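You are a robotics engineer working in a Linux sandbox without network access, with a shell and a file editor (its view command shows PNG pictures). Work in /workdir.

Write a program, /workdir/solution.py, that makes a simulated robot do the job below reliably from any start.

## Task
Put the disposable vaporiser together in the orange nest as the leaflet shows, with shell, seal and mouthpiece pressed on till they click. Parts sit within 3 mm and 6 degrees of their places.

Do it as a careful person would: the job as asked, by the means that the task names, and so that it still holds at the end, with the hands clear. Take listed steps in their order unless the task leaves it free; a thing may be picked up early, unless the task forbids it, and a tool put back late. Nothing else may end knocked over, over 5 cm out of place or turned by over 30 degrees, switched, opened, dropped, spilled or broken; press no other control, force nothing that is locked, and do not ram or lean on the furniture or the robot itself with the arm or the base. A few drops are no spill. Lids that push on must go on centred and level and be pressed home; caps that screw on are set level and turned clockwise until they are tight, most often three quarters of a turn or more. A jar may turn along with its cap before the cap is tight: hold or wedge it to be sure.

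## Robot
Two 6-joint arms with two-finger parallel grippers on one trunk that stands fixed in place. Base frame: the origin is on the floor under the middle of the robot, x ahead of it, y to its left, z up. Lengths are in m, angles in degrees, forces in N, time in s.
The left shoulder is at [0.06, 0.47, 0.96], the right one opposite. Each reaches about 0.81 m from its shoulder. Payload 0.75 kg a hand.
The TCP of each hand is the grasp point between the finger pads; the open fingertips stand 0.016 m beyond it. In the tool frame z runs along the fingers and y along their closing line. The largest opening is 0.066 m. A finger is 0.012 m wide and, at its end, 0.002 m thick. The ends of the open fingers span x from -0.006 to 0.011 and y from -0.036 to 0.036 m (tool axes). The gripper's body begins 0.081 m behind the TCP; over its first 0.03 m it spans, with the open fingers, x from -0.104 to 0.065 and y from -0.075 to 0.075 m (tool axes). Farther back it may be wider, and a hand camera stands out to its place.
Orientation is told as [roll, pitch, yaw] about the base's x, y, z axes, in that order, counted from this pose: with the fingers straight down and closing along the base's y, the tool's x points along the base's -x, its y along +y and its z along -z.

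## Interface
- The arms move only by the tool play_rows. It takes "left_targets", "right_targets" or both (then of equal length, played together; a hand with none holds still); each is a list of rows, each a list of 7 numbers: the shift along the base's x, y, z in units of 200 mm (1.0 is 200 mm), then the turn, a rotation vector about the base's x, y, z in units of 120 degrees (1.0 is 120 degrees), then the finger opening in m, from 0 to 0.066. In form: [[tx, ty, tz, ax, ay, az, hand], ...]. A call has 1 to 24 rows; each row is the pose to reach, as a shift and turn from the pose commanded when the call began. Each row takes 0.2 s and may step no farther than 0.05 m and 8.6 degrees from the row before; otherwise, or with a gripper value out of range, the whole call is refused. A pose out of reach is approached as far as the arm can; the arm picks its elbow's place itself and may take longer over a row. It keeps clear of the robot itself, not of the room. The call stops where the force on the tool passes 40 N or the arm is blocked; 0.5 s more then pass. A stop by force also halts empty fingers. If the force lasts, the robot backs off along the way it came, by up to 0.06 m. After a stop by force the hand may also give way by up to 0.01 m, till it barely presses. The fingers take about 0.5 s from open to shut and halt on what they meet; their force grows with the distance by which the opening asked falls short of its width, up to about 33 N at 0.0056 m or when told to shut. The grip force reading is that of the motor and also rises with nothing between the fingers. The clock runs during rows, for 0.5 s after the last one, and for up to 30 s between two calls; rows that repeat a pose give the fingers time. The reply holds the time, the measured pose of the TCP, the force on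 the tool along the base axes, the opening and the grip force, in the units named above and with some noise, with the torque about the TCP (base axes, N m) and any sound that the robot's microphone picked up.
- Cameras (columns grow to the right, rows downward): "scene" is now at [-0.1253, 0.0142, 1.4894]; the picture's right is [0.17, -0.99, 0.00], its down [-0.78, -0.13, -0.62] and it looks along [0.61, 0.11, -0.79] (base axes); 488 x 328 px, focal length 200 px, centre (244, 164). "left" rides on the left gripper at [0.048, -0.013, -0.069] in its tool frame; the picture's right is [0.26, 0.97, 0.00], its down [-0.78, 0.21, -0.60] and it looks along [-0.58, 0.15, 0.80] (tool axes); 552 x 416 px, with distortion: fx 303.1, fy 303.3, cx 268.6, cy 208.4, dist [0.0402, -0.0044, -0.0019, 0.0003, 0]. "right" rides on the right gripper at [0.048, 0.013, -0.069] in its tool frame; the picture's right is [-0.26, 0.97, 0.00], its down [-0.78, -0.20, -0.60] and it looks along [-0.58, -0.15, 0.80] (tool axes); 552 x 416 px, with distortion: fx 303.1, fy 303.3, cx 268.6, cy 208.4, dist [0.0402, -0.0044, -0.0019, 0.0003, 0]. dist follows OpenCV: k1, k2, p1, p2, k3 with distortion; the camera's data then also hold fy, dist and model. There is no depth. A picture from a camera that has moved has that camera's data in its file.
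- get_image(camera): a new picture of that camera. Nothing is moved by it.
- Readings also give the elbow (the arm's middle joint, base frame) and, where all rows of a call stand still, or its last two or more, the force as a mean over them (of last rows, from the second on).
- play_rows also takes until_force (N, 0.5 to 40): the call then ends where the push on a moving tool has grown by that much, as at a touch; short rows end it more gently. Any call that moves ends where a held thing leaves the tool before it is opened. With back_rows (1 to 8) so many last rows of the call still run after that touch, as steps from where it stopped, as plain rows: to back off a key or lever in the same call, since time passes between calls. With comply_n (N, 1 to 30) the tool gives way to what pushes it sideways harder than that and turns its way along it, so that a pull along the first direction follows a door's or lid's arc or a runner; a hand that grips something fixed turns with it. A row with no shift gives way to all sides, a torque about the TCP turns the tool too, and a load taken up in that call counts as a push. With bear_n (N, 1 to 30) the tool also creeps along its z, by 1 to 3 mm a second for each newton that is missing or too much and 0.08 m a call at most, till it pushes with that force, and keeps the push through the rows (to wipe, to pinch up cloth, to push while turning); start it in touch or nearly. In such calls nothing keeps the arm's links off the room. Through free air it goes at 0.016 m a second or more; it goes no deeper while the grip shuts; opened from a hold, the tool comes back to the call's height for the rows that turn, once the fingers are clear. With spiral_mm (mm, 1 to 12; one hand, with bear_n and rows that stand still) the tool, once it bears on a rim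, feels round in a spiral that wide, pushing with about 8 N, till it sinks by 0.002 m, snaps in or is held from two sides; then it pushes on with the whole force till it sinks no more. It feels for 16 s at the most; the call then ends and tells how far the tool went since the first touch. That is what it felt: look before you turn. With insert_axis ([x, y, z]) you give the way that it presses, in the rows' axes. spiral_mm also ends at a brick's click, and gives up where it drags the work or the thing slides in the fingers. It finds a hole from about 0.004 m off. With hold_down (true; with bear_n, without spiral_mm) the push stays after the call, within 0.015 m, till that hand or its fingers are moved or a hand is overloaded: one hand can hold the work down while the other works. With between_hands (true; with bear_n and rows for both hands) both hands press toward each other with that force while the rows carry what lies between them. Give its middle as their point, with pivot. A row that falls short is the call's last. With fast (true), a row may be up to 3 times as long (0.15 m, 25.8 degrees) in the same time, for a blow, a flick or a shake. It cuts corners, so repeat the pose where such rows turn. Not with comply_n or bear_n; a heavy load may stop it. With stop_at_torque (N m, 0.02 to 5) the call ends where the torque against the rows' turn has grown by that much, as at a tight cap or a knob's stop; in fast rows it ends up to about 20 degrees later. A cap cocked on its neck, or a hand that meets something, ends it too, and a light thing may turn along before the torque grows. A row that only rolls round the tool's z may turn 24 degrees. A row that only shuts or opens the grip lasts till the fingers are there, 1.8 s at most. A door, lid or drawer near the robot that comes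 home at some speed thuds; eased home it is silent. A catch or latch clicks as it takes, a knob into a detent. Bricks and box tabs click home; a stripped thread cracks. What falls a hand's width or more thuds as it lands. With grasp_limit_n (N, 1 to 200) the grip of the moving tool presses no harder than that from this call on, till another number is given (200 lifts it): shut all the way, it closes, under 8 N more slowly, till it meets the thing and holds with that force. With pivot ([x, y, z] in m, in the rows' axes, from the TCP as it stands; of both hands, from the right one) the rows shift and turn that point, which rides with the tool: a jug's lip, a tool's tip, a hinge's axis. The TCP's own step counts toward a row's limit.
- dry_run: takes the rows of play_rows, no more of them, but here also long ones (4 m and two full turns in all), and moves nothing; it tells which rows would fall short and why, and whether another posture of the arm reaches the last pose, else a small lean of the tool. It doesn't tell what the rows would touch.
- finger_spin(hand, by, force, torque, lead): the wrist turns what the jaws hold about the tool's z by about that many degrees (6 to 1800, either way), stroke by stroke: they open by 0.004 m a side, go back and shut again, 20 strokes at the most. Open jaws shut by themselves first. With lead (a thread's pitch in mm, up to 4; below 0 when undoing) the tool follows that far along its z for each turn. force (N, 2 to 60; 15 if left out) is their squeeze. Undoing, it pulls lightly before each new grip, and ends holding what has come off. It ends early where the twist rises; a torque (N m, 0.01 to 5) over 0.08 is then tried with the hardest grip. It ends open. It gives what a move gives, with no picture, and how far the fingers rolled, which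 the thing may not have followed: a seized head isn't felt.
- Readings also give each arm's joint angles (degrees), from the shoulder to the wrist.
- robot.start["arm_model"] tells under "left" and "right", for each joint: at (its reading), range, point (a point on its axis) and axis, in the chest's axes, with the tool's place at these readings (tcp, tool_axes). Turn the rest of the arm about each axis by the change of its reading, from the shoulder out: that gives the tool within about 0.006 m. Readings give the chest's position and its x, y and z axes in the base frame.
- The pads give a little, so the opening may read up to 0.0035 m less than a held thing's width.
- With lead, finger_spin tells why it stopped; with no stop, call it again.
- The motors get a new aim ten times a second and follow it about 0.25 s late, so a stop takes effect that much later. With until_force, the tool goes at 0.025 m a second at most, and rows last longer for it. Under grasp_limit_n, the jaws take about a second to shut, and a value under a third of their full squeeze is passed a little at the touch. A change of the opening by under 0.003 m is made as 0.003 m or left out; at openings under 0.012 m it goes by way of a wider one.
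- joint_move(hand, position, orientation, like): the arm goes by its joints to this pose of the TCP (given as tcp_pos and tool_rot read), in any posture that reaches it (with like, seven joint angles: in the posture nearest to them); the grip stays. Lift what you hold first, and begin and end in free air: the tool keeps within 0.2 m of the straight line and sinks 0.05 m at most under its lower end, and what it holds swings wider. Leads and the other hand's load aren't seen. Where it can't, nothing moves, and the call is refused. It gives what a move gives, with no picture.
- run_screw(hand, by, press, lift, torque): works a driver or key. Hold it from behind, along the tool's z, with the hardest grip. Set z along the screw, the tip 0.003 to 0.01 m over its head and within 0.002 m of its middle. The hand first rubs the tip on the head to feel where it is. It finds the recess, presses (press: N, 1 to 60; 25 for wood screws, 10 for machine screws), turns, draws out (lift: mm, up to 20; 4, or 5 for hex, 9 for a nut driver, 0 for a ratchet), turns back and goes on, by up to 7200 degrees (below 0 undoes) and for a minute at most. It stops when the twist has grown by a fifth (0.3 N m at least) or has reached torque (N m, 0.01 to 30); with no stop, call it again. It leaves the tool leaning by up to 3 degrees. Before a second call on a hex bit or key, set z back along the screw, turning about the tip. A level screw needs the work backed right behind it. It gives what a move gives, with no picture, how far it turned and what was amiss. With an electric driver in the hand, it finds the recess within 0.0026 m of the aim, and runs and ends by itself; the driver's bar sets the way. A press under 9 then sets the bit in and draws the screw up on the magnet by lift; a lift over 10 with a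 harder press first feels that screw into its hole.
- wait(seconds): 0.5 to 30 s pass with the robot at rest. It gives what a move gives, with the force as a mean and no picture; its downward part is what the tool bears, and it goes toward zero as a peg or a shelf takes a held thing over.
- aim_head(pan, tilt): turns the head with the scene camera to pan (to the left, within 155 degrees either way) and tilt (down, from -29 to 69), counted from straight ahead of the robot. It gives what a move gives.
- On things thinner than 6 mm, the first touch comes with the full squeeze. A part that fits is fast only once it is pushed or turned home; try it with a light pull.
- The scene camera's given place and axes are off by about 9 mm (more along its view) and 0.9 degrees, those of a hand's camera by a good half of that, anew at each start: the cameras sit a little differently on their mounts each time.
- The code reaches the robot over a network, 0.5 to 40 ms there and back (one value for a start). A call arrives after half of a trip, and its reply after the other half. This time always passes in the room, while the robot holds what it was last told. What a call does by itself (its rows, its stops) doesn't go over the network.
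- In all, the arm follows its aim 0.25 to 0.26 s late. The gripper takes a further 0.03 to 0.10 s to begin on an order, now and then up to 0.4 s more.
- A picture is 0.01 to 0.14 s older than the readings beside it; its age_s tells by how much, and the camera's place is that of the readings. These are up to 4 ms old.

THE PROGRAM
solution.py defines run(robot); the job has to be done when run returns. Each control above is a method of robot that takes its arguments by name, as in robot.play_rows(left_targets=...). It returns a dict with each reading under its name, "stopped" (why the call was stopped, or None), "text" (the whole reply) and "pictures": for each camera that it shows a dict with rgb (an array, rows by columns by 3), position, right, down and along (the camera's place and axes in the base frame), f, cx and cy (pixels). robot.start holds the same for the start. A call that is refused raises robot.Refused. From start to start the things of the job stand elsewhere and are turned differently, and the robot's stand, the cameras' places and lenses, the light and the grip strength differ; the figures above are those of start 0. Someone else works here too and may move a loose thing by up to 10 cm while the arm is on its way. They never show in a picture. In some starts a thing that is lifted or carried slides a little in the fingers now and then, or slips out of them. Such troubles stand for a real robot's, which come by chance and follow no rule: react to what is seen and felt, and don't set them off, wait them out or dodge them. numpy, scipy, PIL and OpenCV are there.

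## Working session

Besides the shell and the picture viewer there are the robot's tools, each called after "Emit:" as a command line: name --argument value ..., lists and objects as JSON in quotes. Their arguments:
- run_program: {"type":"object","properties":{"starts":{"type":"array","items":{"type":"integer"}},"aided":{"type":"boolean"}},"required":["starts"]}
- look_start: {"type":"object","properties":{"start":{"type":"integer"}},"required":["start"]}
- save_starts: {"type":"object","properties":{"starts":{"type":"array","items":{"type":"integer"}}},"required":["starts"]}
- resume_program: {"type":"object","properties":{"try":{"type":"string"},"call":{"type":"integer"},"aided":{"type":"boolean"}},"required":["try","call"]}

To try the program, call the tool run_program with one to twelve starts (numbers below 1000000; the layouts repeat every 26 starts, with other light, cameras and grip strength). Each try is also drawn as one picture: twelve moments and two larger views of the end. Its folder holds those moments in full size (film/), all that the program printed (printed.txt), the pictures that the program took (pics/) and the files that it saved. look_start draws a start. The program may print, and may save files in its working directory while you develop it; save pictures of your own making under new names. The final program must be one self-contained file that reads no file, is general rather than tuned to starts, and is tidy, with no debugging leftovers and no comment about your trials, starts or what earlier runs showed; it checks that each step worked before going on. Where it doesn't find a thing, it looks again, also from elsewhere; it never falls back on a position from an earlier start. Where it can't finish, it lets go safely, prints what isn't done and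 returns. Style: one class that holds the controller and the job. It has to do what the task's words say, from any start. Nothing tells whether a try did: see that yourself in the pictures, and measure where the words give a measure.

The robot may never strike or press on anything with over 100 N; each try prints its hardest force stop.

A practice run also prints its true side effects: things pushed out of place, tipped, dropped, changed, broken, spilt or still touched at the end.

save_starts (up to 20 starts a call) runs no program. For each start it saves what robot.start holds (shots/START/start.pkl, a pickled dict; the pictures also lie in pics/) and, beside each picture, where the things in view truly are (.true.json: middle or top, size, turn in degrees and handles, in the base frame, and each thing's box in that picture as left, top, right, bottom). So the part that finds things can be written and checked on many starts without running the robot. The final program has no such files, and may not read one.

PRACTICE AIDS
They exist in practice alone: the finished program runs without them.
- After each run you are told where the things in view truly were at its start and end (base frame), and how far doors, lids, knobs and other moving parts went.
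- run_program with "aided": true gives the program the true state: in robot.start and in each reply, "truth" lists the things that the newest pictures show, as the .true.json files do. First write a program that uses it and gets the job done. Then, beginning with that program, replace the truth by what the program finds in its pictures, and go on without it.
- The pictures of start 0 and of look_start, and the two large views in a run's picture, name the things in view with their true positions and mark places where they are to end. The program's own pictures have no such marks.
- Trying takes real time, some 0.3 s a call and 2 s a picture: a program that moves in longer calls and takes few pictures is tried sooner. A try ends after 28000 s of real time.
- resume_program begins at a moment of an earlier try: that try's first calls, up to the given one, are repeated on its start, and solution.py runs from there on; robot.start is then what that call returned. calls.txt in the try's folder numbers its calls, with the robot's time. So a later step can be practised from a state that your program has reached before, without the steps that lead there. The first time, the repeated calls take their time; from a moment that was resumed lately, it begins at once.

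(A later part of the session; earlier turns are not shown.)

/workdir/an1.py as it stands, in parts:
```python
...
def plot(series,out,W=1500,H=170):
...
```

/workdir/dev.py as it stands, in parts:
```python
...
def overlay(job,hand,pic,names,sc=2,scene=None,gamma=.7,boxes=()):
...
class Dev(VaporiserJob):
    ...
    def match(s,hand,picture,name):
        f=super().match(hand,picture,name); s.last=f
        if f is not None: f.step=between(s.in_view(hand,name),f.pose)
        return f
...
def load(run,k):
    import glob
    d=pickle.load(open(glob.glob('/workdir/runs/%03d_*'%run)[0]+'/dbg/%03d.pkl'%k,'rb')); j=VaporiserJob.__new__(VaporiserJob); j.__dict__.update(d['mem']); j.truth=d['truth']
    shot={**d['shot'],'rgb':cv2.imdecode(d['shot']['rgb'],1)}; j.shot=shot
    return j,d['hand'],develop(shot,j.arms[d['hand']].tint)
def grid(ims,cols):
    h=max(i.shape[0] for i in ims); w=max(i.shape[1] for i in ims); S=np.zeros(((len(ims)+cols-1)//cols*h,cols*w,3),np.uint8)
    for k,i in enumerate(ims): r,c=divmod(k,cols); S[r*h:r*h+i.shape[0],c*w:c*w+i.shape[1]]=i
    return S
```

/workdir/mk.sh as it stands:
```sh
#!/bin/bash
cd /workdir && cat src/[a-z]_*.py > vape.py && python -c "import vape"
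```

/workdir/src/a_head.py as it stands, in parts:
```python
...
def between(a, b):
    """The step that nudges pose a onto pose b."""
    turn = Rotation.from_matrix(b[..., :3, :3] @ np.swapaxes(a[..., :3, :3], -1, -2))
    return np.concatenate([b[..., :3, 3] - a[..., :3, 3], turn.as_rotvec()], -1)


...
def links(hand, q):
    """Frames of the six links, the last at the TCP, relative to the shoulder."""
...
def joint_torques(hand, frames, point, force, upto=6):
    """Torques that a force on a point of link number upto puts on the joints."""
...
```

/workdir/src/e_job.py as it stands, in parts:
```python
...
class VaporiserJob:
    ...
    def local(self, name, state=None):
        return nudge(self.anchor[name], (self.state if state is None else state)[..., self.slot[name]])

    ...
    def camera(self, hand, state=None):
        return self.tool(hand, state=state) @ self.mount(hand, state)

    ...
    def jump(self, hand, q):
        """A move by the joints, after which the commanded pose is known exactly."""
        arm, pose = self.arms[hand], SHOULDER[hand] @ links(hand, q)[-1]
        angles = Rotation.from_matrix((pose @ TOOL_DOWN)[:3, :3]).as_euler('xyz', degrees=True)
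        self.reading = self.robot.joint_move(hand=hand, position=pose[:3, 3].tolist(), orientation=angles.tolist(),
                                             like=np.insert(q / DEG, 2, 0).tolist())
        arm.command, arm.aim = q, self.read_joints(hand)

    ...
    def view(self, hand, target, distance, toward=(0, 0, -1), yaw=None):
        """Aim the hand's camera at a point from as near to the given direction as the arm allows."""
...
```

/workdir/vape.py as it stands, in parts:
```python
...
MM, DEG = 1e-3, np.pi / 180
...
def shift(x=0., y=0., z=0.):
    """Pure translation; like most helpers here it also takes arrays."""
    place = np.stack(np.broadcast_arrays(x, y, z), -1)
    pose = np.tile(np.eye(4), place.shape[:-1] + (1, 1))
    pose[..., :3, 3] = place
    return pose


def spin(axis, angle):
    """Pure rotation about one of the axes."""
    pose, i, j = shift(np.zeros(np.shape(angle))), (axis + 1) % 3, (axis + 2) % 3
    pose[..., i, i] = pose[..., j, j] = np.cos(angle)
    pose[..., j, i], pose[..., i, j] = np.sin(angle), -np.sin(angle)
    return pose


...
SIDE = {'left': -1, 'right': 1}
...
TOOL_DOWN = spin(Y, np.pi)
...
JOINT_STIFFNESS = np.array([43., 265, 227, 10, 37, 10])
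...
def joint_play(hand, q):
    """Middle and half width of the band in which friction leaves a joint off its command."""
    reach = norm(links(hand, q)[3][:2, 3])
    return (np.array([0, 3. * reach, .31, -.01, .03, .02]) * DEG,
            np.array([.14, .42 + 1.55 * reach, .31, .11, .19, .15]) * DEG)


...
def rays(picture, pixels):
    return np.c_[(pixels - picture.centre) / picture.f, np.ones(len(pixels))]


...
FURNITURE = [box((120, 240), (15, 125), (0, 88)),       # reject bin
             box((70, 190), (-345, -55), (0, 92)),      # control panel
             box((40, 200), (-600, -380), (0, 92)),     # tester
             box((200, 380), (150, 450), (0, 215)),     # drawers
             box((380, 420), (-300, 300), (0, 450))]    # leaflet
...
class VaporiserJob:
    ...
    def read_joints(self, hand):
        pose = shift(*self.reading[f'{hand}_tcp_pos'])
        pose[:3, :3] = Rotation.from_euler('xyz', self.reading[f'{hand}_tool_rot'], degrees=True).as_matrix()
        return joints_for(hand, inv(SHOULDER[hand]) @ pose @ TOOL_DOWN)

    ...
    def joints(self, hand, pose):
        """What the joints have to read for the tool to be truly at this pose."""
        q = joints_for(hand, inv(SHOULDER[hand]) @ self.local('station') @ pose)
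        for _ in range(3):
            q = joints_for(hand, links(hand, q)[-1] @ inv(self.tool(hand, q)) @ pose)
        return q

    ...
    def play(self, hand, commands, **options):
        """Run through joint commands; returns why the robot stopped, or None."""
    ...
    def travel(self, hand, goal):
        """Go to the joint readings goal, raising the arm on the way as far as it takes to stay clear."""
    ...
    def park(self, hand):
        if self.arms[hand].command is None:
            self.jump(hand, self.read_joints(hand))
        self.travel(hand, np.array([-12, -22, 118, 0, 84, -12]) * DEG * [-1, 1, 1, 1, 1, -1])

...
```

```bash
cd /workdir && head -52 runs/009_start0/printed.txt; sed -n 60,75p runs/009_start0/calls.txt | cut -c1-200
```

```text
left [0.2956, 0.4197, 1.0313] [-0.2, -0.1, -0.1]
right [0.2961, -0.4201, 1.0311] [-0.1, -0.4, 0.1]
  pic0 c6 l fingers    ok  n102 q0.92 s1.0 [-0.95  2.39 -2.7   0.02 -0.13  0.11]
  pic1 c9 l fixture    ok  n237 q0.97 s1.7 [ 0.86 -7.44 -6.24  2.58 -0.47  1.65]
  pic1 c9 l core       ok  n84 q0.98 s1.3 [ 0.35 -0.2  -0.17  0.27  0.77  0.03]
  pic2 c12 l fixture    ok  n158 q0.98 s1.6 [-0.52 -3.21 -1.07  0.41 -0.71 -0.58]
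  pic3 c14 l fixture    ok  n160 q0.95 s0.8 [-0.5   0.13  0.28 -0.17  0.17  0.12]
  pic3 c14 l core       ok  n110 q0.86 s1.3 [ 0.03  0.35 -0.14 -0.04  0.16  0.63]
  pic4 c17 l fixture    ok  n229 q1.00 s0.8 [ 0.33 -0.82 -0.08  0.06 -0.09  0.04]
  pic4 c17 l core       ok  n96 q0.99 s0.6 [-0.05  0.12  0.15  0.14 -0.15  0.  ]
  pic5 c21 l fixture    ok  n211 q0.97 s0.9 [-0.13 -0.15 -0.02 -0.2   0.06  0.06]
  pic5 c21 l core       ok  n62 q0.92 s1.8 [ 0.19 -0.15 -0.14 -0.53 -0.32 -0.  ]
  pic6 c23 l fixture    ok  n140 q0.97 s1.1 [ 0.46 -0.35  0.52  0.02  0.1  -0.07]
  pic6 c23 l core       ok  n120 q0.95 s2.4 [ 0.31 -0.02 -0.23 -0.33 -0.25 -0.19]
  pic7 c25 l fixture    ok  n129 q0.97 s0.8 [ 0.01 -0.46 -0.02 -0.01  0.11  0.1 ]
  pic8 c28 l fixture    ok  n157 q0.96 s0.5 [ 0.08 -0.04 -0.18  0.11  0.01 -0.03]
  pic8 c28 l core       ok  n63 q0.92 s0.4 [-0.07  0.05  0.03  0.   -0.06 -0.03]
  pic9 c31 l fixture    ok  n139 q0.98 s1.1 [ 0.06 -1.14  0.03  0.1   0.05 -0.1 ]
  pic9 c31 l core       ok  n190 q0.96 s3.0 [ 0.28 -0.13 -0.15  0.59 -0.24  0.44]
left zero [ 0.93  0.17  0.4  -2.52 -1.09  3.1 ]
left sag [ 0.   -0.   -0.03  0.76  0.01 -0.01]
left base [-0.74 -0.2   3.38  0.09 -0.19 -0.06]
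left drift [-0.25  0.28  0.19 -0.05  0.06 -0.07]
left mount [ 0.46  0.59  3.58 -0.05 -0.01 -0.2 ]
  pic10 c33 l fixture    ok  n219 q1.00 s1.6 [-0.19 -1.84 -1.54  0.33  0.08  0.06]
furn 10
furn 11
  pic12 c37 l fixture    ok  n37 q1.00 s0.4 [ 0.59 -0.24  0.57  0.04  0.08 -0.  ]
furn 12
furn 13
  pic14 c41 l fixture    ok  n100 q0.95 s0.7 [-0.   -1.03  0.13  0.1   0.01 -0.1 ]
furn 14
[ 0.55 -0.52  0.2   0.12 -0.11  0.19] 6 [ 0.72 -0.42  1.37 -0.09 -0.31  0.02]
[ 0.45  0.11  0.65 -0.13 -0.19 -0.16] 6 [ 0.11 -0.26  1.36 -0.    0.17  0.12]
[-0.68 -0.76 -0.72  0.24  0.01  0.18] 6 [ 1.63 -0.86  1.1  -0.36 -0.3   0.27]
[ 0.99 -0.64  0.91 -0.17 -0.25  0.06] 2 [ 0.29 -0.   -0.01 -0.16 -0.03 -0.02]
[ 0.73 -0.35  0.11 -0.27 -0.04  0.02] 6 [ 0.88 -0.27  0.75 -0.02 -0.11  0.02]
[-0.1  -0.47 -0.74  0.04  0.37  0.29] 6 [-0.22 -0.17 -0.95  0.    0.25  0.12]
[ 0.48 -0.19 -1.61  0.2   0.25 -0.11] 6 [-0.04  0.05 -0.87  0.01 -0.06  0.36]
[-0.16 -0.5   0.92 -0.33  0.14  0.15] 6 [ 0.15 -0.01  0.14 -0.25  0.19  0.35]
[-0.13 -0.05 -0.12 -0.14  0.05 -0.01] 0 [-0.13 -0.05 -0.12 -0.14  0.05 -0.01]
[-0.7  -0.04 -1.26  0.02  0.18 -0.03] 6 [ 0.59  0.23  0.16  0.01 -0.22 -0.17]
  pic15 c105 r fingers    ok  n107 q0.91 s1.5 [-1.81  2.34 -3.58 -0.02 -0.42 -0.04]
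  pic16 c108 r fixture    ok  n144 q0.90 s1.5 [-2.7  -4.67 -4.78  1.5  -1.82  1.01]
  pic16 c108 r core       ok  n44 q0.95 s0.4 [ 0.03  0.02  0.04 -0.03 -0.16 -0.03]
  pic17 c110 r fixture    ok  n162 q0.90 s0.5 [-0.34  0.04  0.15  0.1  -0.09 -0.01]
  pic18 c112 r fixture    ok  n223 q0.80 s1.0 [ 0.05  0.21 -0.52 -0.25  0.06  0.05]
  pic18 c112 r core       ok  n80 q0.93 s1.0 [-0.17 -0.09  0.17  0.09 -0.11  0.03]
  pic19 c115 r fixture    ok  n139 q0.91 s0.8 [ 0.08 -0.41 -0.05 -0.15 -0.04 -0.09]
  pic19 c115 r core       ok  n124 q0.85 s0.6 [ 0.1  -0.12 -0.02 -0.05  0.01 -0.07]
  pic20 c118 r fixture    ok  n203 q0.92 s0.6 [-0.3  -0.11 -0.15  0.13 -0.1   0.01]
  pic20 c118 r core       ok  n162 q0.95 s2.7 [ 0.2  -0.11 -0.03  0.5  -0.24 -0.3 ]
60 139.6 s play_rows
61 140.7 s play_rows
62 141.8 s play_rows
63 142.9 s play_rows
64 144.1 s play_rows
65 146.0 s play_rows
66 147.1 s play_rows
67 148.3 s play_rows
68 149.8 s play_rows
69 151.0 s play_rows
70 152.1 s play_rows
71 153.2 s play_rows
72 154.3 s play_rows
73 155.5 s play_rows
74 156.6 s play_rows
75 158.1 s play_rows
```

```bash
cd /workdir && export OMP_NUM_THREADS=1 OPENBLAS_NUM_THREADS=1 && cat > t2.py <<'E'
from dev import *
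ims=[]
for k in (10,11,12,13,14,25,26,27):
    j,h,p=load(9,k); ims.append(overlay(j,h,p,['fixture','fingers'],1,boxes=FURNITURE))
cv2.imwrite('v/a.png',grid(ims,3))
j,h,p=load(9,5)
t=time.time(); j.match(h,p,'fixture'); print(time.time()-t)
j.travel=lambda *a:0
t=time.time(); j.view(h,np.zeros(3),.2); print(time.time()-t)
E
python t2.py
```

```text
0.10419797897338867
0.3859274387359619
```

View /workdir/v/a.png

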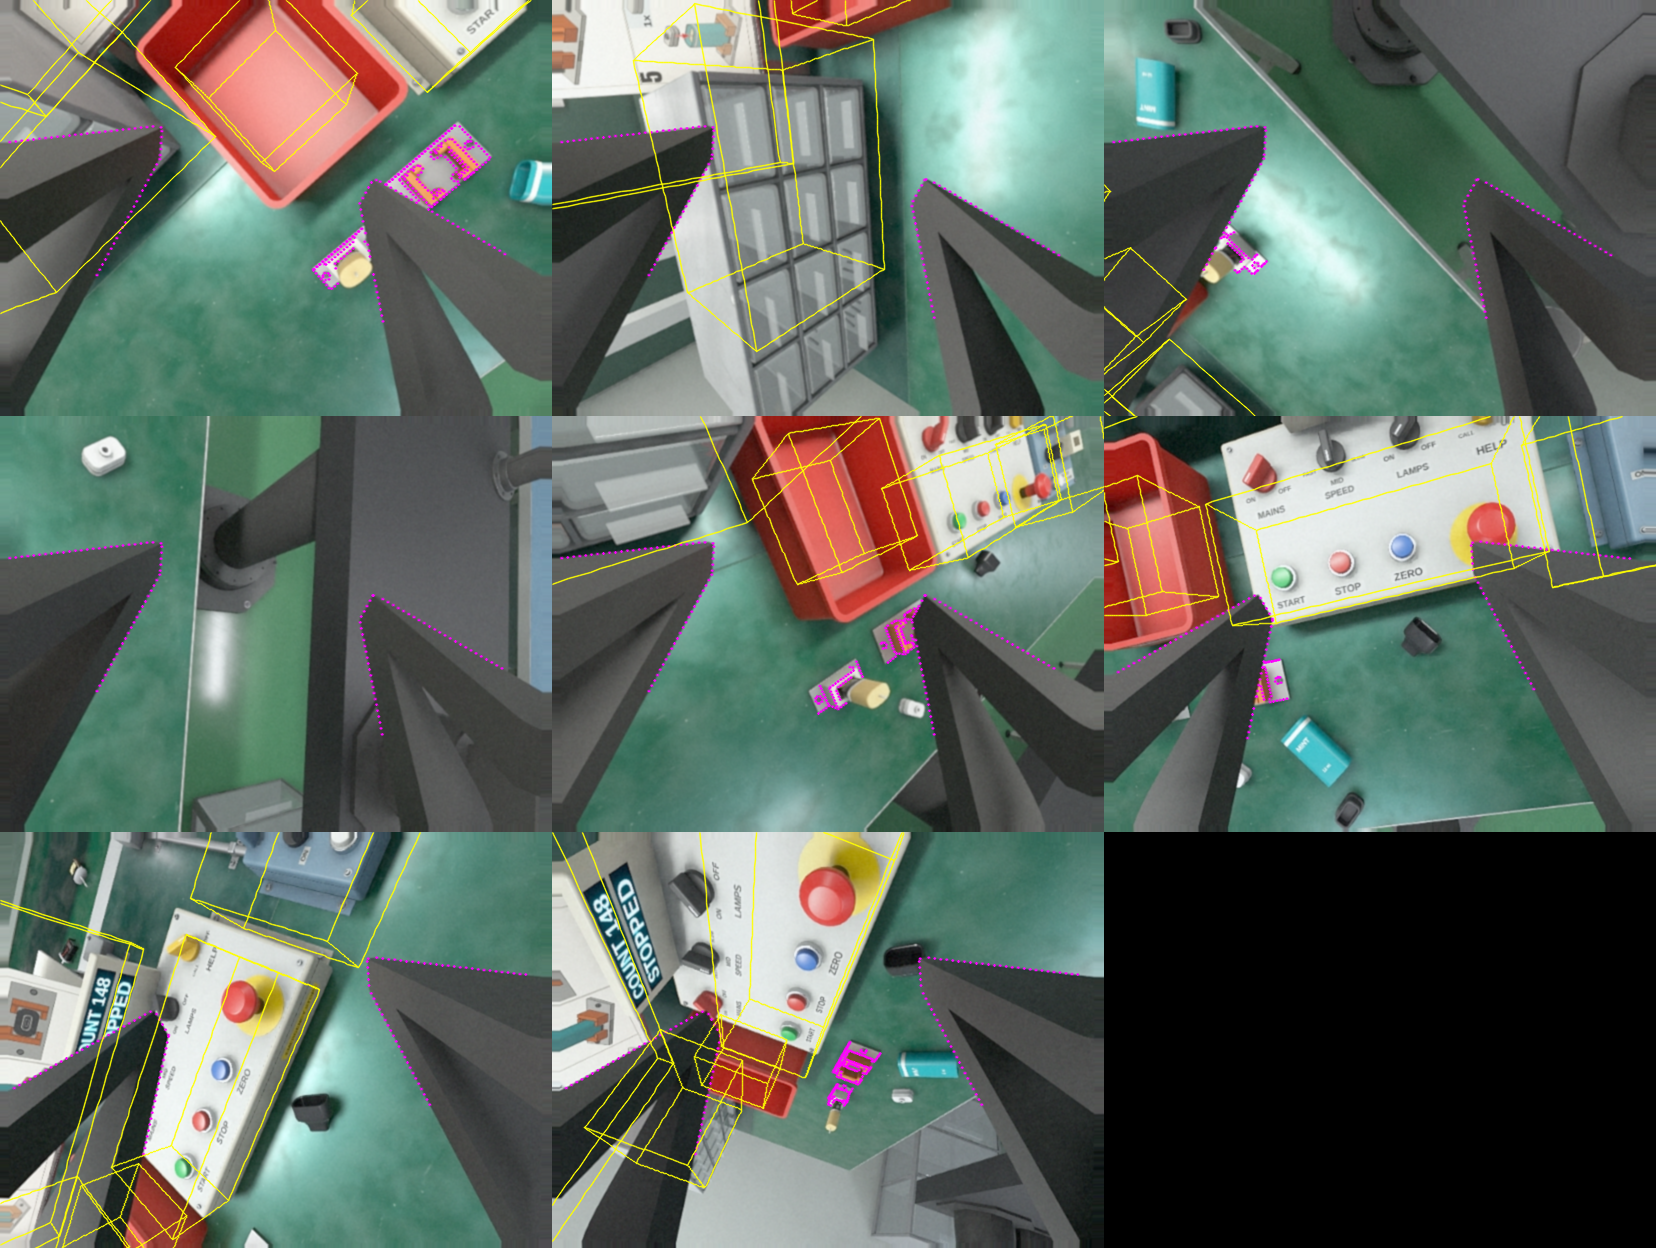

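```bash
cd /workdir && export OMP_NUM_THREADS=1 OPENBLAS_NUM_THREADS=1 && cat > t3.py <<'E'
from dev import *
C={}
def ray(k,u):
    if k not in C: j,h,p=load(9,k); C[k]=(j.camera(h),p,j)
    T,p,j=C[k]; d=T[:3,:3]@rays(p,np.array([u],float))[0]; return T[:3,3],d/norm(d)
def tri(*obs):
    A=0;b=0
    for k,u in obs: o,d=ray(k,u); M=np.eye(3)-np.outer(d,d); A=A+M; b=b+M@o
    return (np.linalg.solve(A,b)*1e3).round()
def on(k,u,z,ax=2): o,d=ray(k,u); return ((o+d*(z*1e-3-o[ax])/d[ax])*1e3).round()
print('bin FL',tri((10,(278,208)),(14,(286,204))),'FR',tri((10,(408,88)),(14,(383,154))),[on(10,u,88) for u in[(278,212),(412,88),(133,50)]])
print('panel FR',tri((25,(454,136)),(26,(318,128))),'FL',tri((25,(168,212)),(27,(266,220))),'BL',tri((25,(118,29)),(27,(138,180))),on(26,(175,76),62),'foot',on(26,(332,122),0),on(26,(205,385),0))
print('tester',on(26,(350,83),0),on(26,(245,50),0),on(25,(488,128),0),on(26,(368,40),45))
print('cab',on(11,(314,85),0),on(11,(325,338),0)); x=on(11,(314,85),0)[0]; print(on(11,(148,72),x,0),on(11,(198,415),x,0))
for z in(50,60,70,80): print('plat',z,on(12,(276,0),z),on(12,(486,245),z),on(13,(352,0),z),on(13,(345,414),z))
print('bench',on(12,(94,0),0),on(12,(380,310),0),on(13,(208,0),0),on(13,(182,414),0)); print(C[12][2].local('station')[:3,3])
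print('display',tri((26,(92,122)),(27,(10,185))))
E
python t3.py; cat > t4.py <<'E'
from dev import *
for s in (0,7,10,25,3):
    d=pickle.load(open(f'shots/{s}/start.pkl','rb')); c=d['pictures']['scene']; print(s,c['position'])
E
python t4.py
```

```text
bin FL [ 81. 142.  79.] FR [79. -7. 82.] [array([ 78., 143.,  88.]), array([80., -8., 88.]), array([282., 144.,  88.])]
panel FR [  71. -373.   38.] FL [ 64. -78.  60.] BL [247. -75.  73.] [ 257. -369.   62.] foot [  74. -384.    0.] [92. -8.  0.]
tester [  72. -427.    0.] [ 224. -434.    0.] [  77. -427.    0.] [  53. -452.   45.]
cab [215. 199.   0.] [220. 577.   0.]
[215. 193. 214.] [215. 529. 228.]
plat 50 [-349.   66.   50.] [-346.  397.   50.] [-372.  -96.   50.] [-392.  422.   50.]
plat 60 [-347.   69.   60.] [-344.  390.   60.] [-362.  -85.   60.] [-381.  414.   60.]
plat 70 [-345.   73.   70.] [-342.  383.   70.] [-352.  -75.   70.] [-370.  406.   70.]
plat 80 [-343.   76.   80.] [-340.  377.   80.] [-342.  -64.   80.] [-359.  397.   80.]
bench [-211. -106.    0.] [-202.  419.    0.] [-200.  -49.    0.] [-205.  400.    0.]
[0.53 0.13 0.76]
display [ 161. -309.  216.]
0 [-0.13  0.01  1.49]
7 [-0.13  0.02  1.49]
10 [-0.14  0.    1.47]
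25 [-0.12  0.02  1.49]
3 [-0.14 -0.02  1.47]
```

```bash
cd /workdir
cat > solution.py <<'E'
import sys
sys.path.insert(0,'/workdir')
from dev import *
def run(robot):
    j=Dev(robot); t0=time.time(); h='left'
    for a in SIDE: j.park(a)
    T=shift(0,0.05,.15)@spin(Z,-90*DEG)@TOOL_DOWN; q=j.joints(h,T); print(q/DEG); j.travel(h,q); a=j.arms[h]; L=[]
    def rec(tag): L.append((tag,j.reading['clock'],a.command.copy(),j.read_joints(h),j.reading[h+'_joint angles'],j.reading[h+'_wrist_force'],j.reading[h+'_ft_torque']))
    rec('t')
    for i in range(8): j.play(h,[a.command]); rec('hold')
    for i in range(4): j.reading=j.robot.wait(seconds=3); rec('wait')
    mid,half=joint_play(h,q)
    for sg in(1,-1):
        q=j.read_joints(h); j.play(h,[q-mid+sg*(half-.2*DEG)]*2); rec('flip')
        for i in range(30): j.play(h,[a.command+sg*.03*DEG]*2); rec('ramp')
        for i in range(5): j.play(h,[a.command]*2); rec('hold')
        for i in range(12): j.play(h,[a.command+sg*.3*DEG]*3); rec('big')
        for i in range(5): j.play(h,[a.command]*2); rec('hold')
    pickle.dump(L,open('L.pkl','wb')); print(time.time()-t0)
E
```

```text
(no output)
```

Emit:
run_program --starts '[0]'

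```text
start 0: the program ran to its end; ended at 145 s after 125 calls; force stops 0; side effects: none; picture: runs/010_start0/film.png
truly, at the start (base frame, m): end cap middle [0.358, 0.033, 0.768], turned -46.0 degrees; filled core middle [0.52, 0.26, 0.806], turned -90.0 degrees; teal shell middle [0.44, 0.055, 0.772], turned 126.0 degrees; top seal middle [0.426, 0.169, 0.771], turned 45.0 degrees; mouthpiece middle [0.544, -0.092, 0.771], turned -144.0 degrees; emergency stop middle [0.633, -0.175, 0.843], slid to -0.0 (shut 0.0, open 0.009); counter zero key middle [0.64, -0.098, 0.825], slid to -0.0 (shut 0.0, open 0.005); belt stop key middle [0.64, -0.035, 0.825], slid to -0.0 (shut 0.0, open 0.005); belt start key middle [0.64, 0.028, 0.825], slid to -0.0 (shut 0.0, open 0.005)
truly, at the end (base frame, m): end cap middle [0.358, 0.033, 0.768], turned -46.0 degrees; filled core middle [0.52, 0.26, 0.806], turned -90.0 degrees; teal shell middle [0.44, 0.055, 0.772], turned 126.0 degrees; top seal middle [0.426, 0.169, 0.771], turned 45.0 degrees; mouthpiece middle [0.544, -0.092, 0.771], turned -144.0 degrees; reject bin middle [0.71, 0.2, 0.802], turned -90.0 degrees; main switch of the belt middle [0.748, 0.028, 0.825], turned to 90.0 degrees (shut 0.0, open 90.0); emergency stop middle [0.633, -0.175, 0.843], slid to -0.0 (shut 0.0, open 0.009); test key middle [0.619, -0.347, 0.81], slid to -0.0 (shut 0.0, open 0.005); call lamp switch middle [0.748, -0.2, 0.825], turned to 0.0 degrees (shut 0.0, open 90.0); tester power switch middle [0.673, -0.347, 0.81], turned to 90.0 degrees (shut 0.0, open 90.0)
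truly, parts that move: emergency stop slides from 0 (shut) to 9 (open) mm: -0 at the start, -0 to -0 on the way, -0 at the end; counter zero key slides from 0 (shut) to 5 (open) mm: -0 at the start, -0 to -0 on the way, -0 at the end; belt stop key slides from 0 (shut) to 5 (open) mm: -0 at the start, -0 to -0 on the way, -0 at the end; belt start key slides from 0 (shut) to 5 (open) mm: -0 at the start, -0 to -0 on the way, -0 at the end; test key slides from 0 (shut) to 5 (open) mm: -0 at the start, -0 to -0 on the way, -0 at the end; tester power switch turns from 0 (shut) to 90 (open) degrees: 90 at the start, 90 to 90 on the way, 90 at the end; main switch of the belt turns from 0 (shut) to 90 (open) degrees: 90 at the start, 90 to 90 on the way, 90 at the end; top right parts cabinet drawer slides from 0 (shut) to 125 (open) mm: 0 at the start, 0 to 0 on the way, 0 at the end
[ 43.57  49.03  41.29   0.    89.68 -46.43]
116.03226113319397
```

```bash
cd /workdir && cat an1.py | head -20; cat > t5.py <<'E'
from dev import *
L=pickle.load(open('runs/010_start0/L.pkl','rb')); c0=L[0][2]
for tag,t,c,q,ja,f,tq in L[:68]: print(tag[:4].ljust(4),'%5.1f %5.2f'%(t,(c-c0)[0]/DEG),(q-c0)/DEG,(q-c)[1]/DEG//.01/100)
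E
python t5.py
```

```text
from base import *
import cv2
def plot(series,out,W=1500,H=170):
    ims=[]
    for name,ys in series:
        im=np.full((H,W,3),255,np.uint8); lo=min(np.min(y) for y in ys); hi=max(np.max(y) for y in ys)
        for y,c in zip(ys,[(255,0,0),(0,0,255),(0,150,0),(0,0,0)]):
            pts=np.c_[np.linspace(5,W-5,len(y)),H-8-(np.array(y)-lo)/(hi-lo+1e-9)*(H-16)].astype(np.int32); cv2.polylines(im,[pts],False,c,1,cv2.LINE_AA)
            for p in pts: cv2.circle(im,tuple(map(int,p)),2,c,-1)
        cv2.putText(im,'%s %.2f..%.2f'%(name,lo,hi),(5,14),0,.5,(0,0,0),1); im[-1]=0; ims.append(im)
    cv2.imwrite(out,np.vstack(ims))
if __name__=='__main__':
    T=pickle.load(open('runs/007_start8/T.pkl','rb'))[:125]
    Q=np.degrees([ik('left',t[4],t[5]) for t in T]); C=np.degrees([ik('left',t[2],t[3]) for t in T])
    plot([('q%d'%(i+1),[C[:,i],Q[:,i]]) for i in range(6)],'v/a.png')
t     22.5  0.00 [-0.07  0.28  1.04  0.02 -0.25  0.44] 0.27
hold  23.3  0.00 [-0.07  0.33  0.96  0.02 -0.22  0.44] 0.33
hold  24.0  0.00 [-0.04  0.26  1.09 -0.05 -0.35  0.47] 0.26
hold  24.7  0.00 [-0.03  0.29  1.06 -0.05 -0.35  0.48] 0.28
hold  25.4  0.00 [-0.03  0.31  1.03 -0.05 -0.34  0.38] 0.31
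hold  26.1  0.00 [-0.02  0.29  1.08 -0.05 -0.37  0.39] 0.28
hold  26.9  0.00 [-0.01  0.31  1.05 -0.05 -0.36  0.4 ] 0.31
hold  27.6  0.00 [ 0.    0.31  1.07 -0.05 -0.38  0.41] 0.31
hold  28.3  0.00 [ 0.01  0.34  1.04 -0.05 -0.38  0.42] 0.33
wait  31.8  0.00 [ 0.02  0.39  1.   -0.05 -0.39  0.43] 0.39
wait  35.4  0.00 [ 0.02  0.45  0.94 -0.05 -0.38  0.43] 0.44
wait  38.9  0.00 [ 0.05  0.47  0.95 -0.05 -0.41  0.46] 0.47
wait  42.4  0.00 [ 0.04  0.5   0.99 -0.05 -0.48  0.35] 0.5
flip  43.3 -0.02 [ 0.05  0.53  0.97 -0.05 -0.5   0.36] 0.62
ramp  44.3  0.01 [ 0.05  0.53  0.99 -0.05 -0.52  0.36] 0.59
ramp  45.2  0.04 [ 0.05  0.51  1.19 -0.05 -0.55  0.36] 0.54
ramp  46.1  0.07 [ 0.05  0.48  1.29 -0.05 -0.63  0.36] 0.49
ramp  47.0  0.10 [ 0.05  0.61  1.08 -0.05 -0.41  0.37] 0.59
ramp  48.0  0.13 [ 0.04  0.53  1.39  0.02 -0.57  0.35] 0.47
ramp  48.9  0.16 [ 0.07  0.59  1.3  -0.06 -0.46  0.38] 0.51
ramp  49.8  0.19 [ 0.08  0.98  1.02  0.15 -0.07  0.39] 0.87
ramp  50.7  0.22 [ 0.08  0.98  1.03  0.15 -0.09  0.39] 0.84
ramp  51.6  0.25 [ 0.09  0.96  1.12  0.15 -0.15  0.4 ] 0.78
ramp  52.6  0.28 [0.08 1.12 0.89 0.14 0.05 0.4 ] 0.92
ramp  53.5  0.31 [ 0.11  1.    1.39  0.14 -0.18  0.42] 0.77
ramp  54.4  0.34 [ 0.17  1.11  1.58  0.21 -0.41  0.48] 0.85
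ramp  55.3  0.37 [ 0.19  1.11  1.57  0.21 -0.4   0.5 ] 0.81
ramp  56.3  0.40 [ 0.17  1.05  1.69  0.28 -0.52  0.48] 0.72
ramp  57.2  0.43 [ 0.27  1.06  1.78  0.21 -0.28  0.59] 0.7
ramp  58.1  0.46 [ 0.33  1.05  1.79  0.21 -0.28  0.64] 0.67
ramp  59.0  0.49 [ 0.34  1.05  1.81  0.21 -0.3   0.66] 0.64
ramp  60.0  0.52 [ 0.44  1.1   2.21  0.28 -0.39  0.76] 0.65
ramp  60.9  0.55 [ 0.42  1.1   2.2   0.42 -0.37  0.73] 0.62
ramp  61.8  0.58 [ 0.43  1.1   2.2   0.42 -0.37  0.75] 0.59
ramp  62.7  0.61 [ 0.44  1.12  2.17  0.42 -0.37  0.75] 0.59
ramp  63.6  0.64 [ 0.45  1.08  2.72  0.49 -0.53  0.77] 0.51
ramp  64.6  0.67 [ 0.45  1.06  2.75  0.56 -0.47  0.77] 0.47
ramp  65.5  0.70 [ 0.47  1.06  2.74  0.56 -0.45  0.78] 0.44
ramp  66.4  0.73 [ 0.56  1.29  2.37  0.55 -0.17  0.78] 0.63
ramp  67.3  0.76 [ 0.58  1.19  2.56  0.56 -0.26  0.8 ] 0.5
ramp  68.2  0.79 [ 0.56  1.28  2.41  0.62 -0.13  0.78] 0.56
ramp  69.2  0.82 [ 0.61  1.09  2.82  0.7  -0.28  0.83] 0.35
ramp  70.1  0.85 [ 0.62  1.12  2.79  0.7  -0.28  0.84] 0.34
ramp  71.0  0.88 [ 0.68  1.24  2.76  0.7  -0.23  0.9 ] 0.43
hold  71.9  0.88 [ 0.7   1.23  2.76  0.7  -0.23  0.92] 0.43
hold  72.9  0.88 [ 0.71  1.26  2.72  0.7  -0.21  0.93] 0.45
hold  73.8  0.88 [ 0.72  1.26  2.72  0.7  -0.21  0.94] 0.45
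hold  74.7  0.88 [ 0.72  1.26  2.73  0.7  -0.23  0.94] 0.46
hold  75.6  0.88 [ 0.73  1.29  2.69  0.7  -0.2   0.95] 0.48
big   76.8  1.18 [0.95 1.36 2.71 1.06 0.2  1.17] 0.25
big   77.9  1.48 [1.24 1.68 2.71 1.42 0.65 1.37] 0.27
big   79.0  1.78 [1.56 1.98 3.08 1.66 0.89 1.72] 0.27
big   80.1  2.08 [1.81 2.22 3.55 2.04 1.23 1.9 ] 0.22
big   81.2  2.38 [2.07 2.53 3.78 2.35 1.39 2.17] 0.22
big   82.4  2.68 [2.54 3.22 3.77 2.36 2.31 2.65] 0.61
big   83.5  2.98 [2.89 3.26 4.31 2.62 2.21 2.91] 0.35
big   84.6  3.28 [3.06 3.66 4.3  3.16 2.48 3.5 ] 0.45
big   85.7  3.58 [3.43 3.92 4.97 3.49 2.86 3.96] 0.41
big   86.9  3.88 [3.63 4.2  5.06 3.83 3.18 4.1 ] 0.39
big   88.0  4.18 [3.88 4.55 5.16 4.17 3.4  4.3 ] 0.45
big   89.1  4.48 [4.26 4.91 5.58 4.24 3.8  4.7 ] 0.5
hold  90.0  4.48 [4.27 4.9  5.64 4.24 3.75 4.71] 0.49
hold  91.0  4.48 [4.25 4.96 5.56 4.31 3.84 4.69] 0.55
hold  91.9  4.48 [4.28 5.03 5.46 4.25 3.94 4.74] 0.62
hold  92.8  4.48 [4.29 5.01 5.51 4.25 3.91 4.75] 0.6
hold  93.7  4.48 [4.29 4.95 5.58 4.25 3.89 4.75] 0.55
flip  94.6  4.35 [4.29 4.84 5.54 4.38 3.89 4.73] 2.68
ramp  95.6  4.32 [4.29 4.83 5.52 4.38 3.94 4.73] 2.69
```

```bash
cd /workdir && cat > t5.py <<'E'
from dev import *
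import an1
L=pickle.load(open('runs/010_start0/L.pkl','rb')); c0=L[0][2]
C=np.array([l[2] for l in L]); Q=np.array([l[3] for l in L]); A=np.array([np.delete(l[4],2) for l in L])*DEG
P=lambda q:links('left',q)[-1]
print((np.abs(between(P(Q),P(A)))*U).mean(0),(between(P(Q),P(A))*U).mean(0),((Q-A)/DEG).mean(0),((Q-A)/DEG).std(0))
for i in range(13,50): print(L[i][0][:2],'%5.2f'%((C[i]-c0)[0]/DEG),(A[i]/DEG).round(1),(between(P(Q[13]),P(Q[i]))*U)[:3].round(1),L[i][5])
an1.plot([('q%d'%(i+1),[((A-C)[:,i]/DEG),((Q-C)[:,i]/DEG)]) for i in range(6)],'v/a.png',1000,110)
E
python t5.py
```

```text
[0.25 0.23 0.37 0.06 0.04 0.05] [ 0.13 -0.1  -0.32  0.05  0.02 -0.05] [-0.01 -0.12  0.17  0.02 -0.09  0.03] [0.03 0.06 0.09 0.04 0.08 0.04]
fl -0.02 [ 43.8  49.2  41.5   0.   89.4 -46.3] [0. 0. 0.] [-5.9, 5.7, 0.4]
ra  0.01 [ 43.8  49.3  41.5   0.   89.4 -46.3] [-0.   0.  -0.1] [-5.0, 5.3, -0.6]
ra  0.04 [ 43.8  49.3  41.7   0.   89.4 -46.3] [-0.4  0.4 -0.9] [2.6, -1.8, 2.0]
ra  0.07 [ 43.8  49.3  41.7   0.   89.4 -46.3] [-0.5  0.4 -1.2] [2.7, -1.4, 2.4]
ra  0.10 [ 43.8  49.3  41.7   0.   89.4 -46.3] [-0.6  0.5 -1.4] [2.0, -1.2, 1.5]
ra  0.13 [ 43.8  49.3  41.9   0.   89.4 -46.3] [-1.   0.8 -2.2] [-0.9, 1.1, 1.0]
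ra  0.16 [ 43.8  49.3  41.9   0.   89.4 -46.2] [-1.1  0.8 -2.3] [-2.2, 2.7, 0.6]
ra  0.19 [ 43.8  49.8  41.5   0.1  89.9 -46.2] [-2.2  0.7 -4.7] [-8.9, 8.7, -1.7]
ra  0.22 [ 43.8  49.8  41.5   0.2  89.9 -46.2] [-2.2  0.7 -4.8] [2.0, -1.4, 1.7]
ra  0.25 [ 43.8  49.8  41.5   0.2  89.9 -46.2] [-2.3  0.7 -5. ] [1.9, -1.4, 0.9]
ra  0.28 [ 43.8  49.8  41.5   0.2  89.9 -46.2] [-2.3  0.8 -5.4] [2.4, -2.7, 1.5]
ra  0.31 [ 43.8  49.8  41.8   0.2  89.7 -46.2] [-3.1  1.2 -6.8] [-1.4, 1.3, -0.2]
ra  0.34 [ 43.9  49.8  42.2   0.2  89.4 -46.1] [-3.7  0.6 -8.9] [-4.4, 4.4, 0.0]
ra  0.37 [ 43.9  49.8  42.2   0.3  89.4 -46.1] [-3.8  0.5 -8.8] [-3.6, 4.8, -0.7]
ra  0.40 [ 43.9  49.8  42.2   0.3  89.4 -46.1] [-3.8  0.4 -8.8] [-4.4, 4.7, -0.2]
ra  0.43 [ 44.   49.8  42.3   0.3  89.6 -46. ] [-5.2  0.7 -9.4] [-4.8, 5.0, -0.8]
ra  0.46 [ 44.   49.8  42.3   0.3  89.6 -46. ] [-5.6  0.3 -9.4] [-6.1, 5.9, 0.0]
ra  0.49 [ 44.1  49.9  42.3   0.2  89.6 -46. ] [-5.7  0.2 -9.5] [1.9, -1.7, 0.8]
ra  0.52 [ 44.1  49.9  42.7   0.3  89.6 -45.9] [ -7.4   0.2 -12. ] [-6.2, 7.0, -1.2]
ra  0.55 [ 44.1  49.9  42.7   0.4  89.6 -45.9] [ -7.6   0.  -11.9] [-5.1, 3.1, -0.9]
ra  0.58 [ 44.1  49.9  42.6   0.4  89.6 -45.9] [ -7.7  -0.1 -11.9] [-4.2, 3.8, -0.4]
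ra  0.61 [ 44.1  49.9  42.6   0.4  89.6 -45.9] [ -7.7  -0.2 -12. ] [-4.0, 4.5, -1.1]
ra  0.64 [ 44.2  49.9  43.1   0.5  89.5 -45.9] [ -9.    0.6 -14.4] [-1.7, 1.7, -0.2]
ra  0.67 [ 44.2  49.9  43.    0.5  89.6 -45.9] [ -9.4   0.6 -14.4] [-6.0, 5.9, -2.0]
ra  0.70 [ 44.2  49.9  43.    0.5  89.6 -45.9] [ -9.5   0.5 -14.3] [-3.7, 4.4, 0.2]
ra  0.73 [ 44.3  49.9  43.1   0.6  89.6 -45.8] [-10.   -0.2 -14.6] [0.6, 0.2, 0.5]
ra  0.76 [ 44.3  49.9  43.1   0.6  89.7 -45.8] [-10.4  -0.2 -14.6] [-1.5, 1.1, -0.2]
ra  0.79 [ 44.3  49.9  43.1   0.6  89.7 -45.8] [-10.4  -0.2 -14.7] [-1.2, 1.2, 0.0]
ra  0.82 [ 44.4  49.9  43.2   0.7  89.7 -45.8] [-11.5  -0.2 -15. ] [-2.9, 2.7, 1.1]
ra  0.85 [ 44.4  50.   43.2   0.7  89.7 -45.8] [-11.5  -0.3 -15.1] [-1.9, 2.5, 0.6]
ra  0.88 [ 44.4  50.   43.3   0.7  89.7 -45.7] [-12.1  -0.6 -16.1] [-0.7, 0.9, 0.4]
ho  0.88 [ 44.4  50.   43.3   0.7  89.7 -45.7] [-12.2  -0.7 -16.1] [-3.8, 4.7, -0.4]
ho  0.88 [ 44.4  50.   43.2   0.7  89.7 -45.7] [-12.2  -0.8 -16.1] [-3.6, 3.4, -0.8]
ho  0.88 [ 44.4  50.   43.2   0.7  89.7 -45.7] [-12.3  -0.9 -16.1] [-3.9, 4.0, -1.4]
ho  0.88 [ 44.4  50.   43.2   0.7  89.7 -45.7] [-12.3  -0.9 -16.2] [-2.6, 2.9, 0.1]
ho  0.88 [ 44.5  50.   43.2   0.7  89.7 -45.7] [-12.3  -1.  -16.2] [-3.0, 2.8, -0.3]
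bi  1.18 [ 44.7  50.1  43.1   1.1  90.2 -45.5] [-15.8  -2.3 -16.9] [-3.9, 4.0, -0.5]
```

View /workdir/v/a.png

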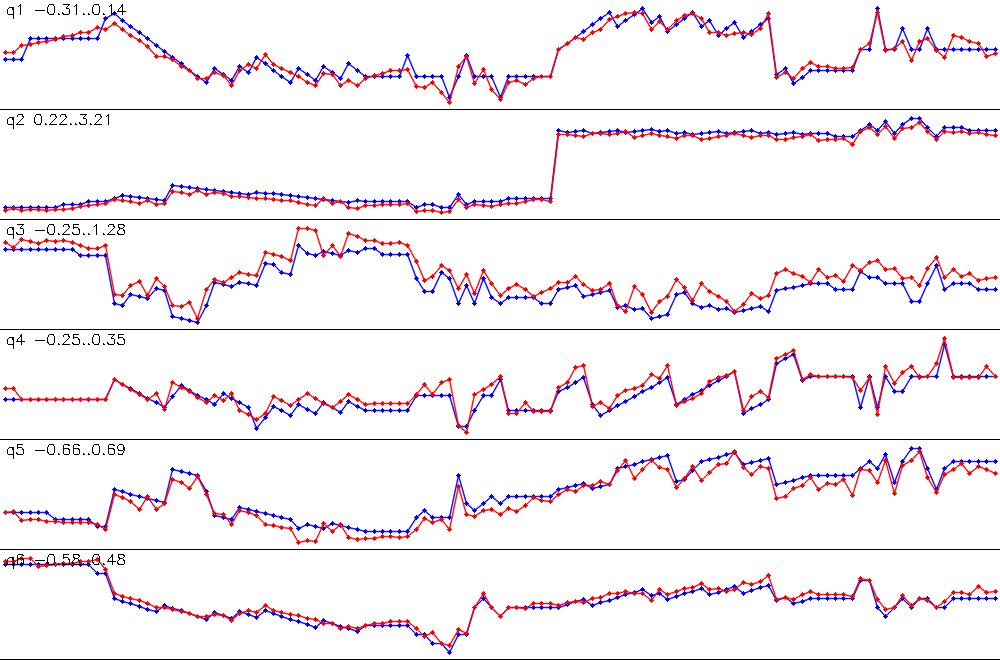

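```bash
cd /workdir && cat > t5.py <<'E'
from dev import *
import an1
L=pickle.load(open('runs/010_start0/L.pkl','rb')); c0=L[0][2]
C=np.array([l[2] for l in L]); Q=np.array([l[3] for l in L]); A=np.array([np.delete(l[4],2) for l in L])*DEG
F=np.array([l[5] for l in L]); M=np.array([l[6] for l in L]); fr=links('left',A)
tau=joint_torques('left',fr,fr[-1][:,:3,3],F)
ax=np.stack([s*fr[k][:,:3,a] for k,(a,s) in enumerate([(2,-1),(1,1),(1,1),(2,-1),(1,1),(2,-1)])],1); tau+=(ax*M[:,None]).sum(2)
imp=A-tau/JOINT_STIFFNESS
an1.plot([('q%d'%(i+1),[((A-C)[:,i]/DEG),((imp-C)[:,i]/DEG)]) for i in range(6)],'v/a.png',1000,130)
for i in range(13,40): print(tau[i],F[i],M[i])
E
python t5.py
```

```text
[ 0.02  0.03  1.37  0.02  1.46 -0.04] [-5.9  5.7  0.4] [-0.14 -0.11 -0.04]
[-0.21  0.54  1.47 -0.03  1.26 -0.  ] [-5.   5.3 -0.6] [-0.16 -0.11  0.  ]
[-0.29 -1.19 -1.12 -0.05 -0.51  0.01] [ 2.6 -1.8  2. ] [0.04 0.12 0.01]
[-0.44 -1.4  -1.2  -0.16 -0.47 -0.05] [ 2.7 -1.4  2.4] [ 0.07  0.09 -0.05]
[-0.31 -0.84 -0.79 -0.09 -0.32  0.02] [ 2.  -1.2  1.5] [0.08 0.1  0.02]
[-0.09 -0.44  0.04 -0.    0.33 -0.01] [-0.9  1.1  1. ] [ 0.01  0.06 -0.01]
[-0.24 -0.17  0.51 -0.07  0.66 -0.  ] [-2.2  2.7  0.6] [-0.03 -0.01  0.  ]
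[-0.07  1.49  2.87 -0.08  2.28  0.01] [-8.9  8.7 -1.7] [-0.1  -0.18  0.01]
[-0.17 -1.02 -0.92 -0.1  -0.39 -0.04] [ 2.  -1.4  1.7] [ 0.08  0.04 -0.04]
[-0.15 -0.57 -0.67 -0.1  -0.39 -0.02] [ 1.9 -1.4  0.9] [ 0.08  0.03 -0.02]
[ 0.18 -0.94 -1.07  0.02 -0.59 -0.02] [ 2.4 -2.7  1.5] [ 0.11  0.06 -0.02]
[ 0.04  0.36  0.59 -0.02  0.51 -0.02] [-1.4  1.3 -0.2] [ 0.11  0.08 -0.02]
[-0.06  0.27  1.19 -0.06  1.12  0.  ] [-4.4  4.4  0. ] [-0.06 -0.11  0.  ]
[-0.53  0.63  1.32 -0.24  1.04 -0.01] [-3.6  4.8 -0.7] [-0.06 -0.13 -0.01]
[-0.22  0.39  1.28 -0.09  1.15  0.04] [-4.4  4.7 -0.2] [-0.07 -0.11  0.04]
[-0.12  0.69  1.5  -0.05  1.18 -0.02] [-4.8  5.  -0.8] [-0.14 -0.14 -0.02]
[ 0.01  0.4   1.65  0.01  1.56 -0.  ] [-6.1  5.9  0. ] [-0.1  -0.09  0.  ]
[-0.06 -0.53 -0.69  0.04 -0.42 -0.  ] [ 1.9 -1.7  0.8] [0.02 0.1  0.  ]
[-0.38  1.12  2.17 -0.21  1.69 -0.01] [-6.2  7.  -1.2] [-0.07 -0.16 -0.01]
[ 0.77  0.75  1.36  0.24  1.01 -0.02] [-5.1  3.1 -0.9] [-0.08 -0.12 -0.02]
[0.12 0.47 1.19 0.01 1.   0.  ] [-4.2  3.8 -0.4] [-0.07 -0.11  0.  ]
[-0.23  0.88  1.47 -0.15  1.06 -0.01] [-4.   4.5 -1.1] [-0.05 -0.13 -0.01]
[-0.02  0.25  0.55 -0.04  0.46  0.01] [-1.7  1.7 -0.2] [ 0.01 -0.04  0.01]
[ 0.01  1.48  2.18 -0.08  1.46 -0.02] [-6.   5.9 -2. ] [-0.1  -0.19 -0.02]
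[-0.32  0.12  1.02 -0.19  0.99  0.01] [-3.7  4.4  0.2] [-0.05 -0.16  0.01]
[-0.32 -0.32 -0.23 -0.12 -0.07  0.01] [0.6 0.2 0.5] [-0.01 -0.02  0.01]
[ 0.15  0.23  0.45 -0.01  0.36  0.  ] [-1.5  1.1 -0.2] [ 0.04 -0.05  0.  ]
```

View /workdir/v/a.png

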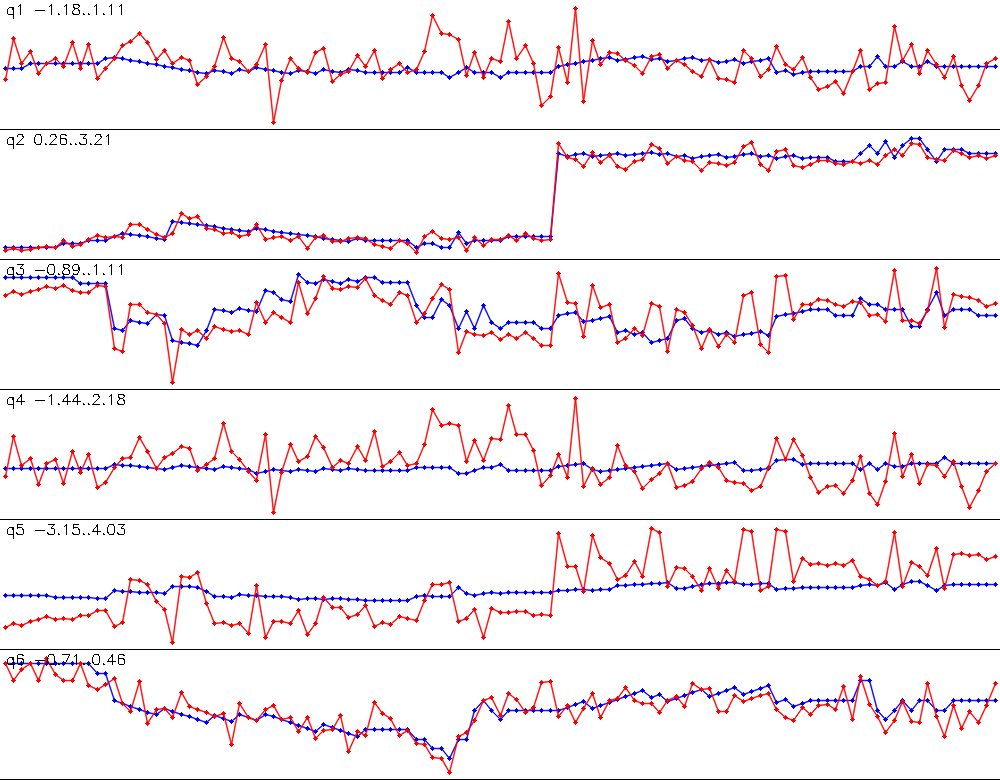

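```bash
cd /workdir && cat > solution.py <<'E'
import sys
sys.path.insert(0,'/workdir')
from dev import *
def run(robot):
    j=Dev(robot); t0=time.time(); h='left'
    for a in SIDE: j.park(a)
    T=shift(0,0.05,.15)@spin(Z,-90*DEG)@TOOL_DOWN; q=j.joints(h,T); print(q/DEG); j.travel(h,q); a=j.arms[h]; L=[]
    def rec(tag): L.append((tag,j.reading['clock'],a.command.copy(),j.read_joints(h),j.reading[h+'_joint angles'],j.reading[h+'_wrist_force'],j.reading[h+'_ft_torque']))
    rec('t')
    for i in range(3): j.jump(h,a.command); rec('hold')
    print(j.reading['text'][-300:])
    mid,half=joint_play(h,q)
    for sg in(1,-1):
        q=j.read_joints(h); j.jump(h,q-mid+sg*(half-.2*DEG)); rec('flip')
        for i in range(24): j.jump(h,a.command+sg*.03*DEG); rec('ramp')
        for i in range(3): j.jump(h,a.command); rec('hold')
        for i in range(8): j.jump(h,a.command+sg*.3*DEG); rec('big')
        for i in range(3): j.jump(h,a.command); rec('hold')
    pickle.dump(L,open('L.pkl','wb')); print(time.time()-t0)
E
cat > t5.py <<'E'
from dev import *
import an1,glob
L=pickle.load(open(sorted(glob.glob('runs/*/L.pkl'))[-1],'rb')); c0=L[0][2]
C=np.array([l[2] for l in L]); Q=np.array([l[3] for l in L]); A=np.array([np.delete(l[4],2) for l in L])*DEG
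an1.plot([('q%d'%(i+1),[((A-C)[:,i]/DEG),((Q-C)[:,i]/DEG)]) for i in range(6)],'v/a.png',900,100)
P=lambda q:links('left',q)[-1]
print(np.diff([l[1] for l in L])[::5]); print((between(P(Q[:-1]),P(Q[1:]))*U)[:,2].round(1))
E
```

```text
(no output)
```

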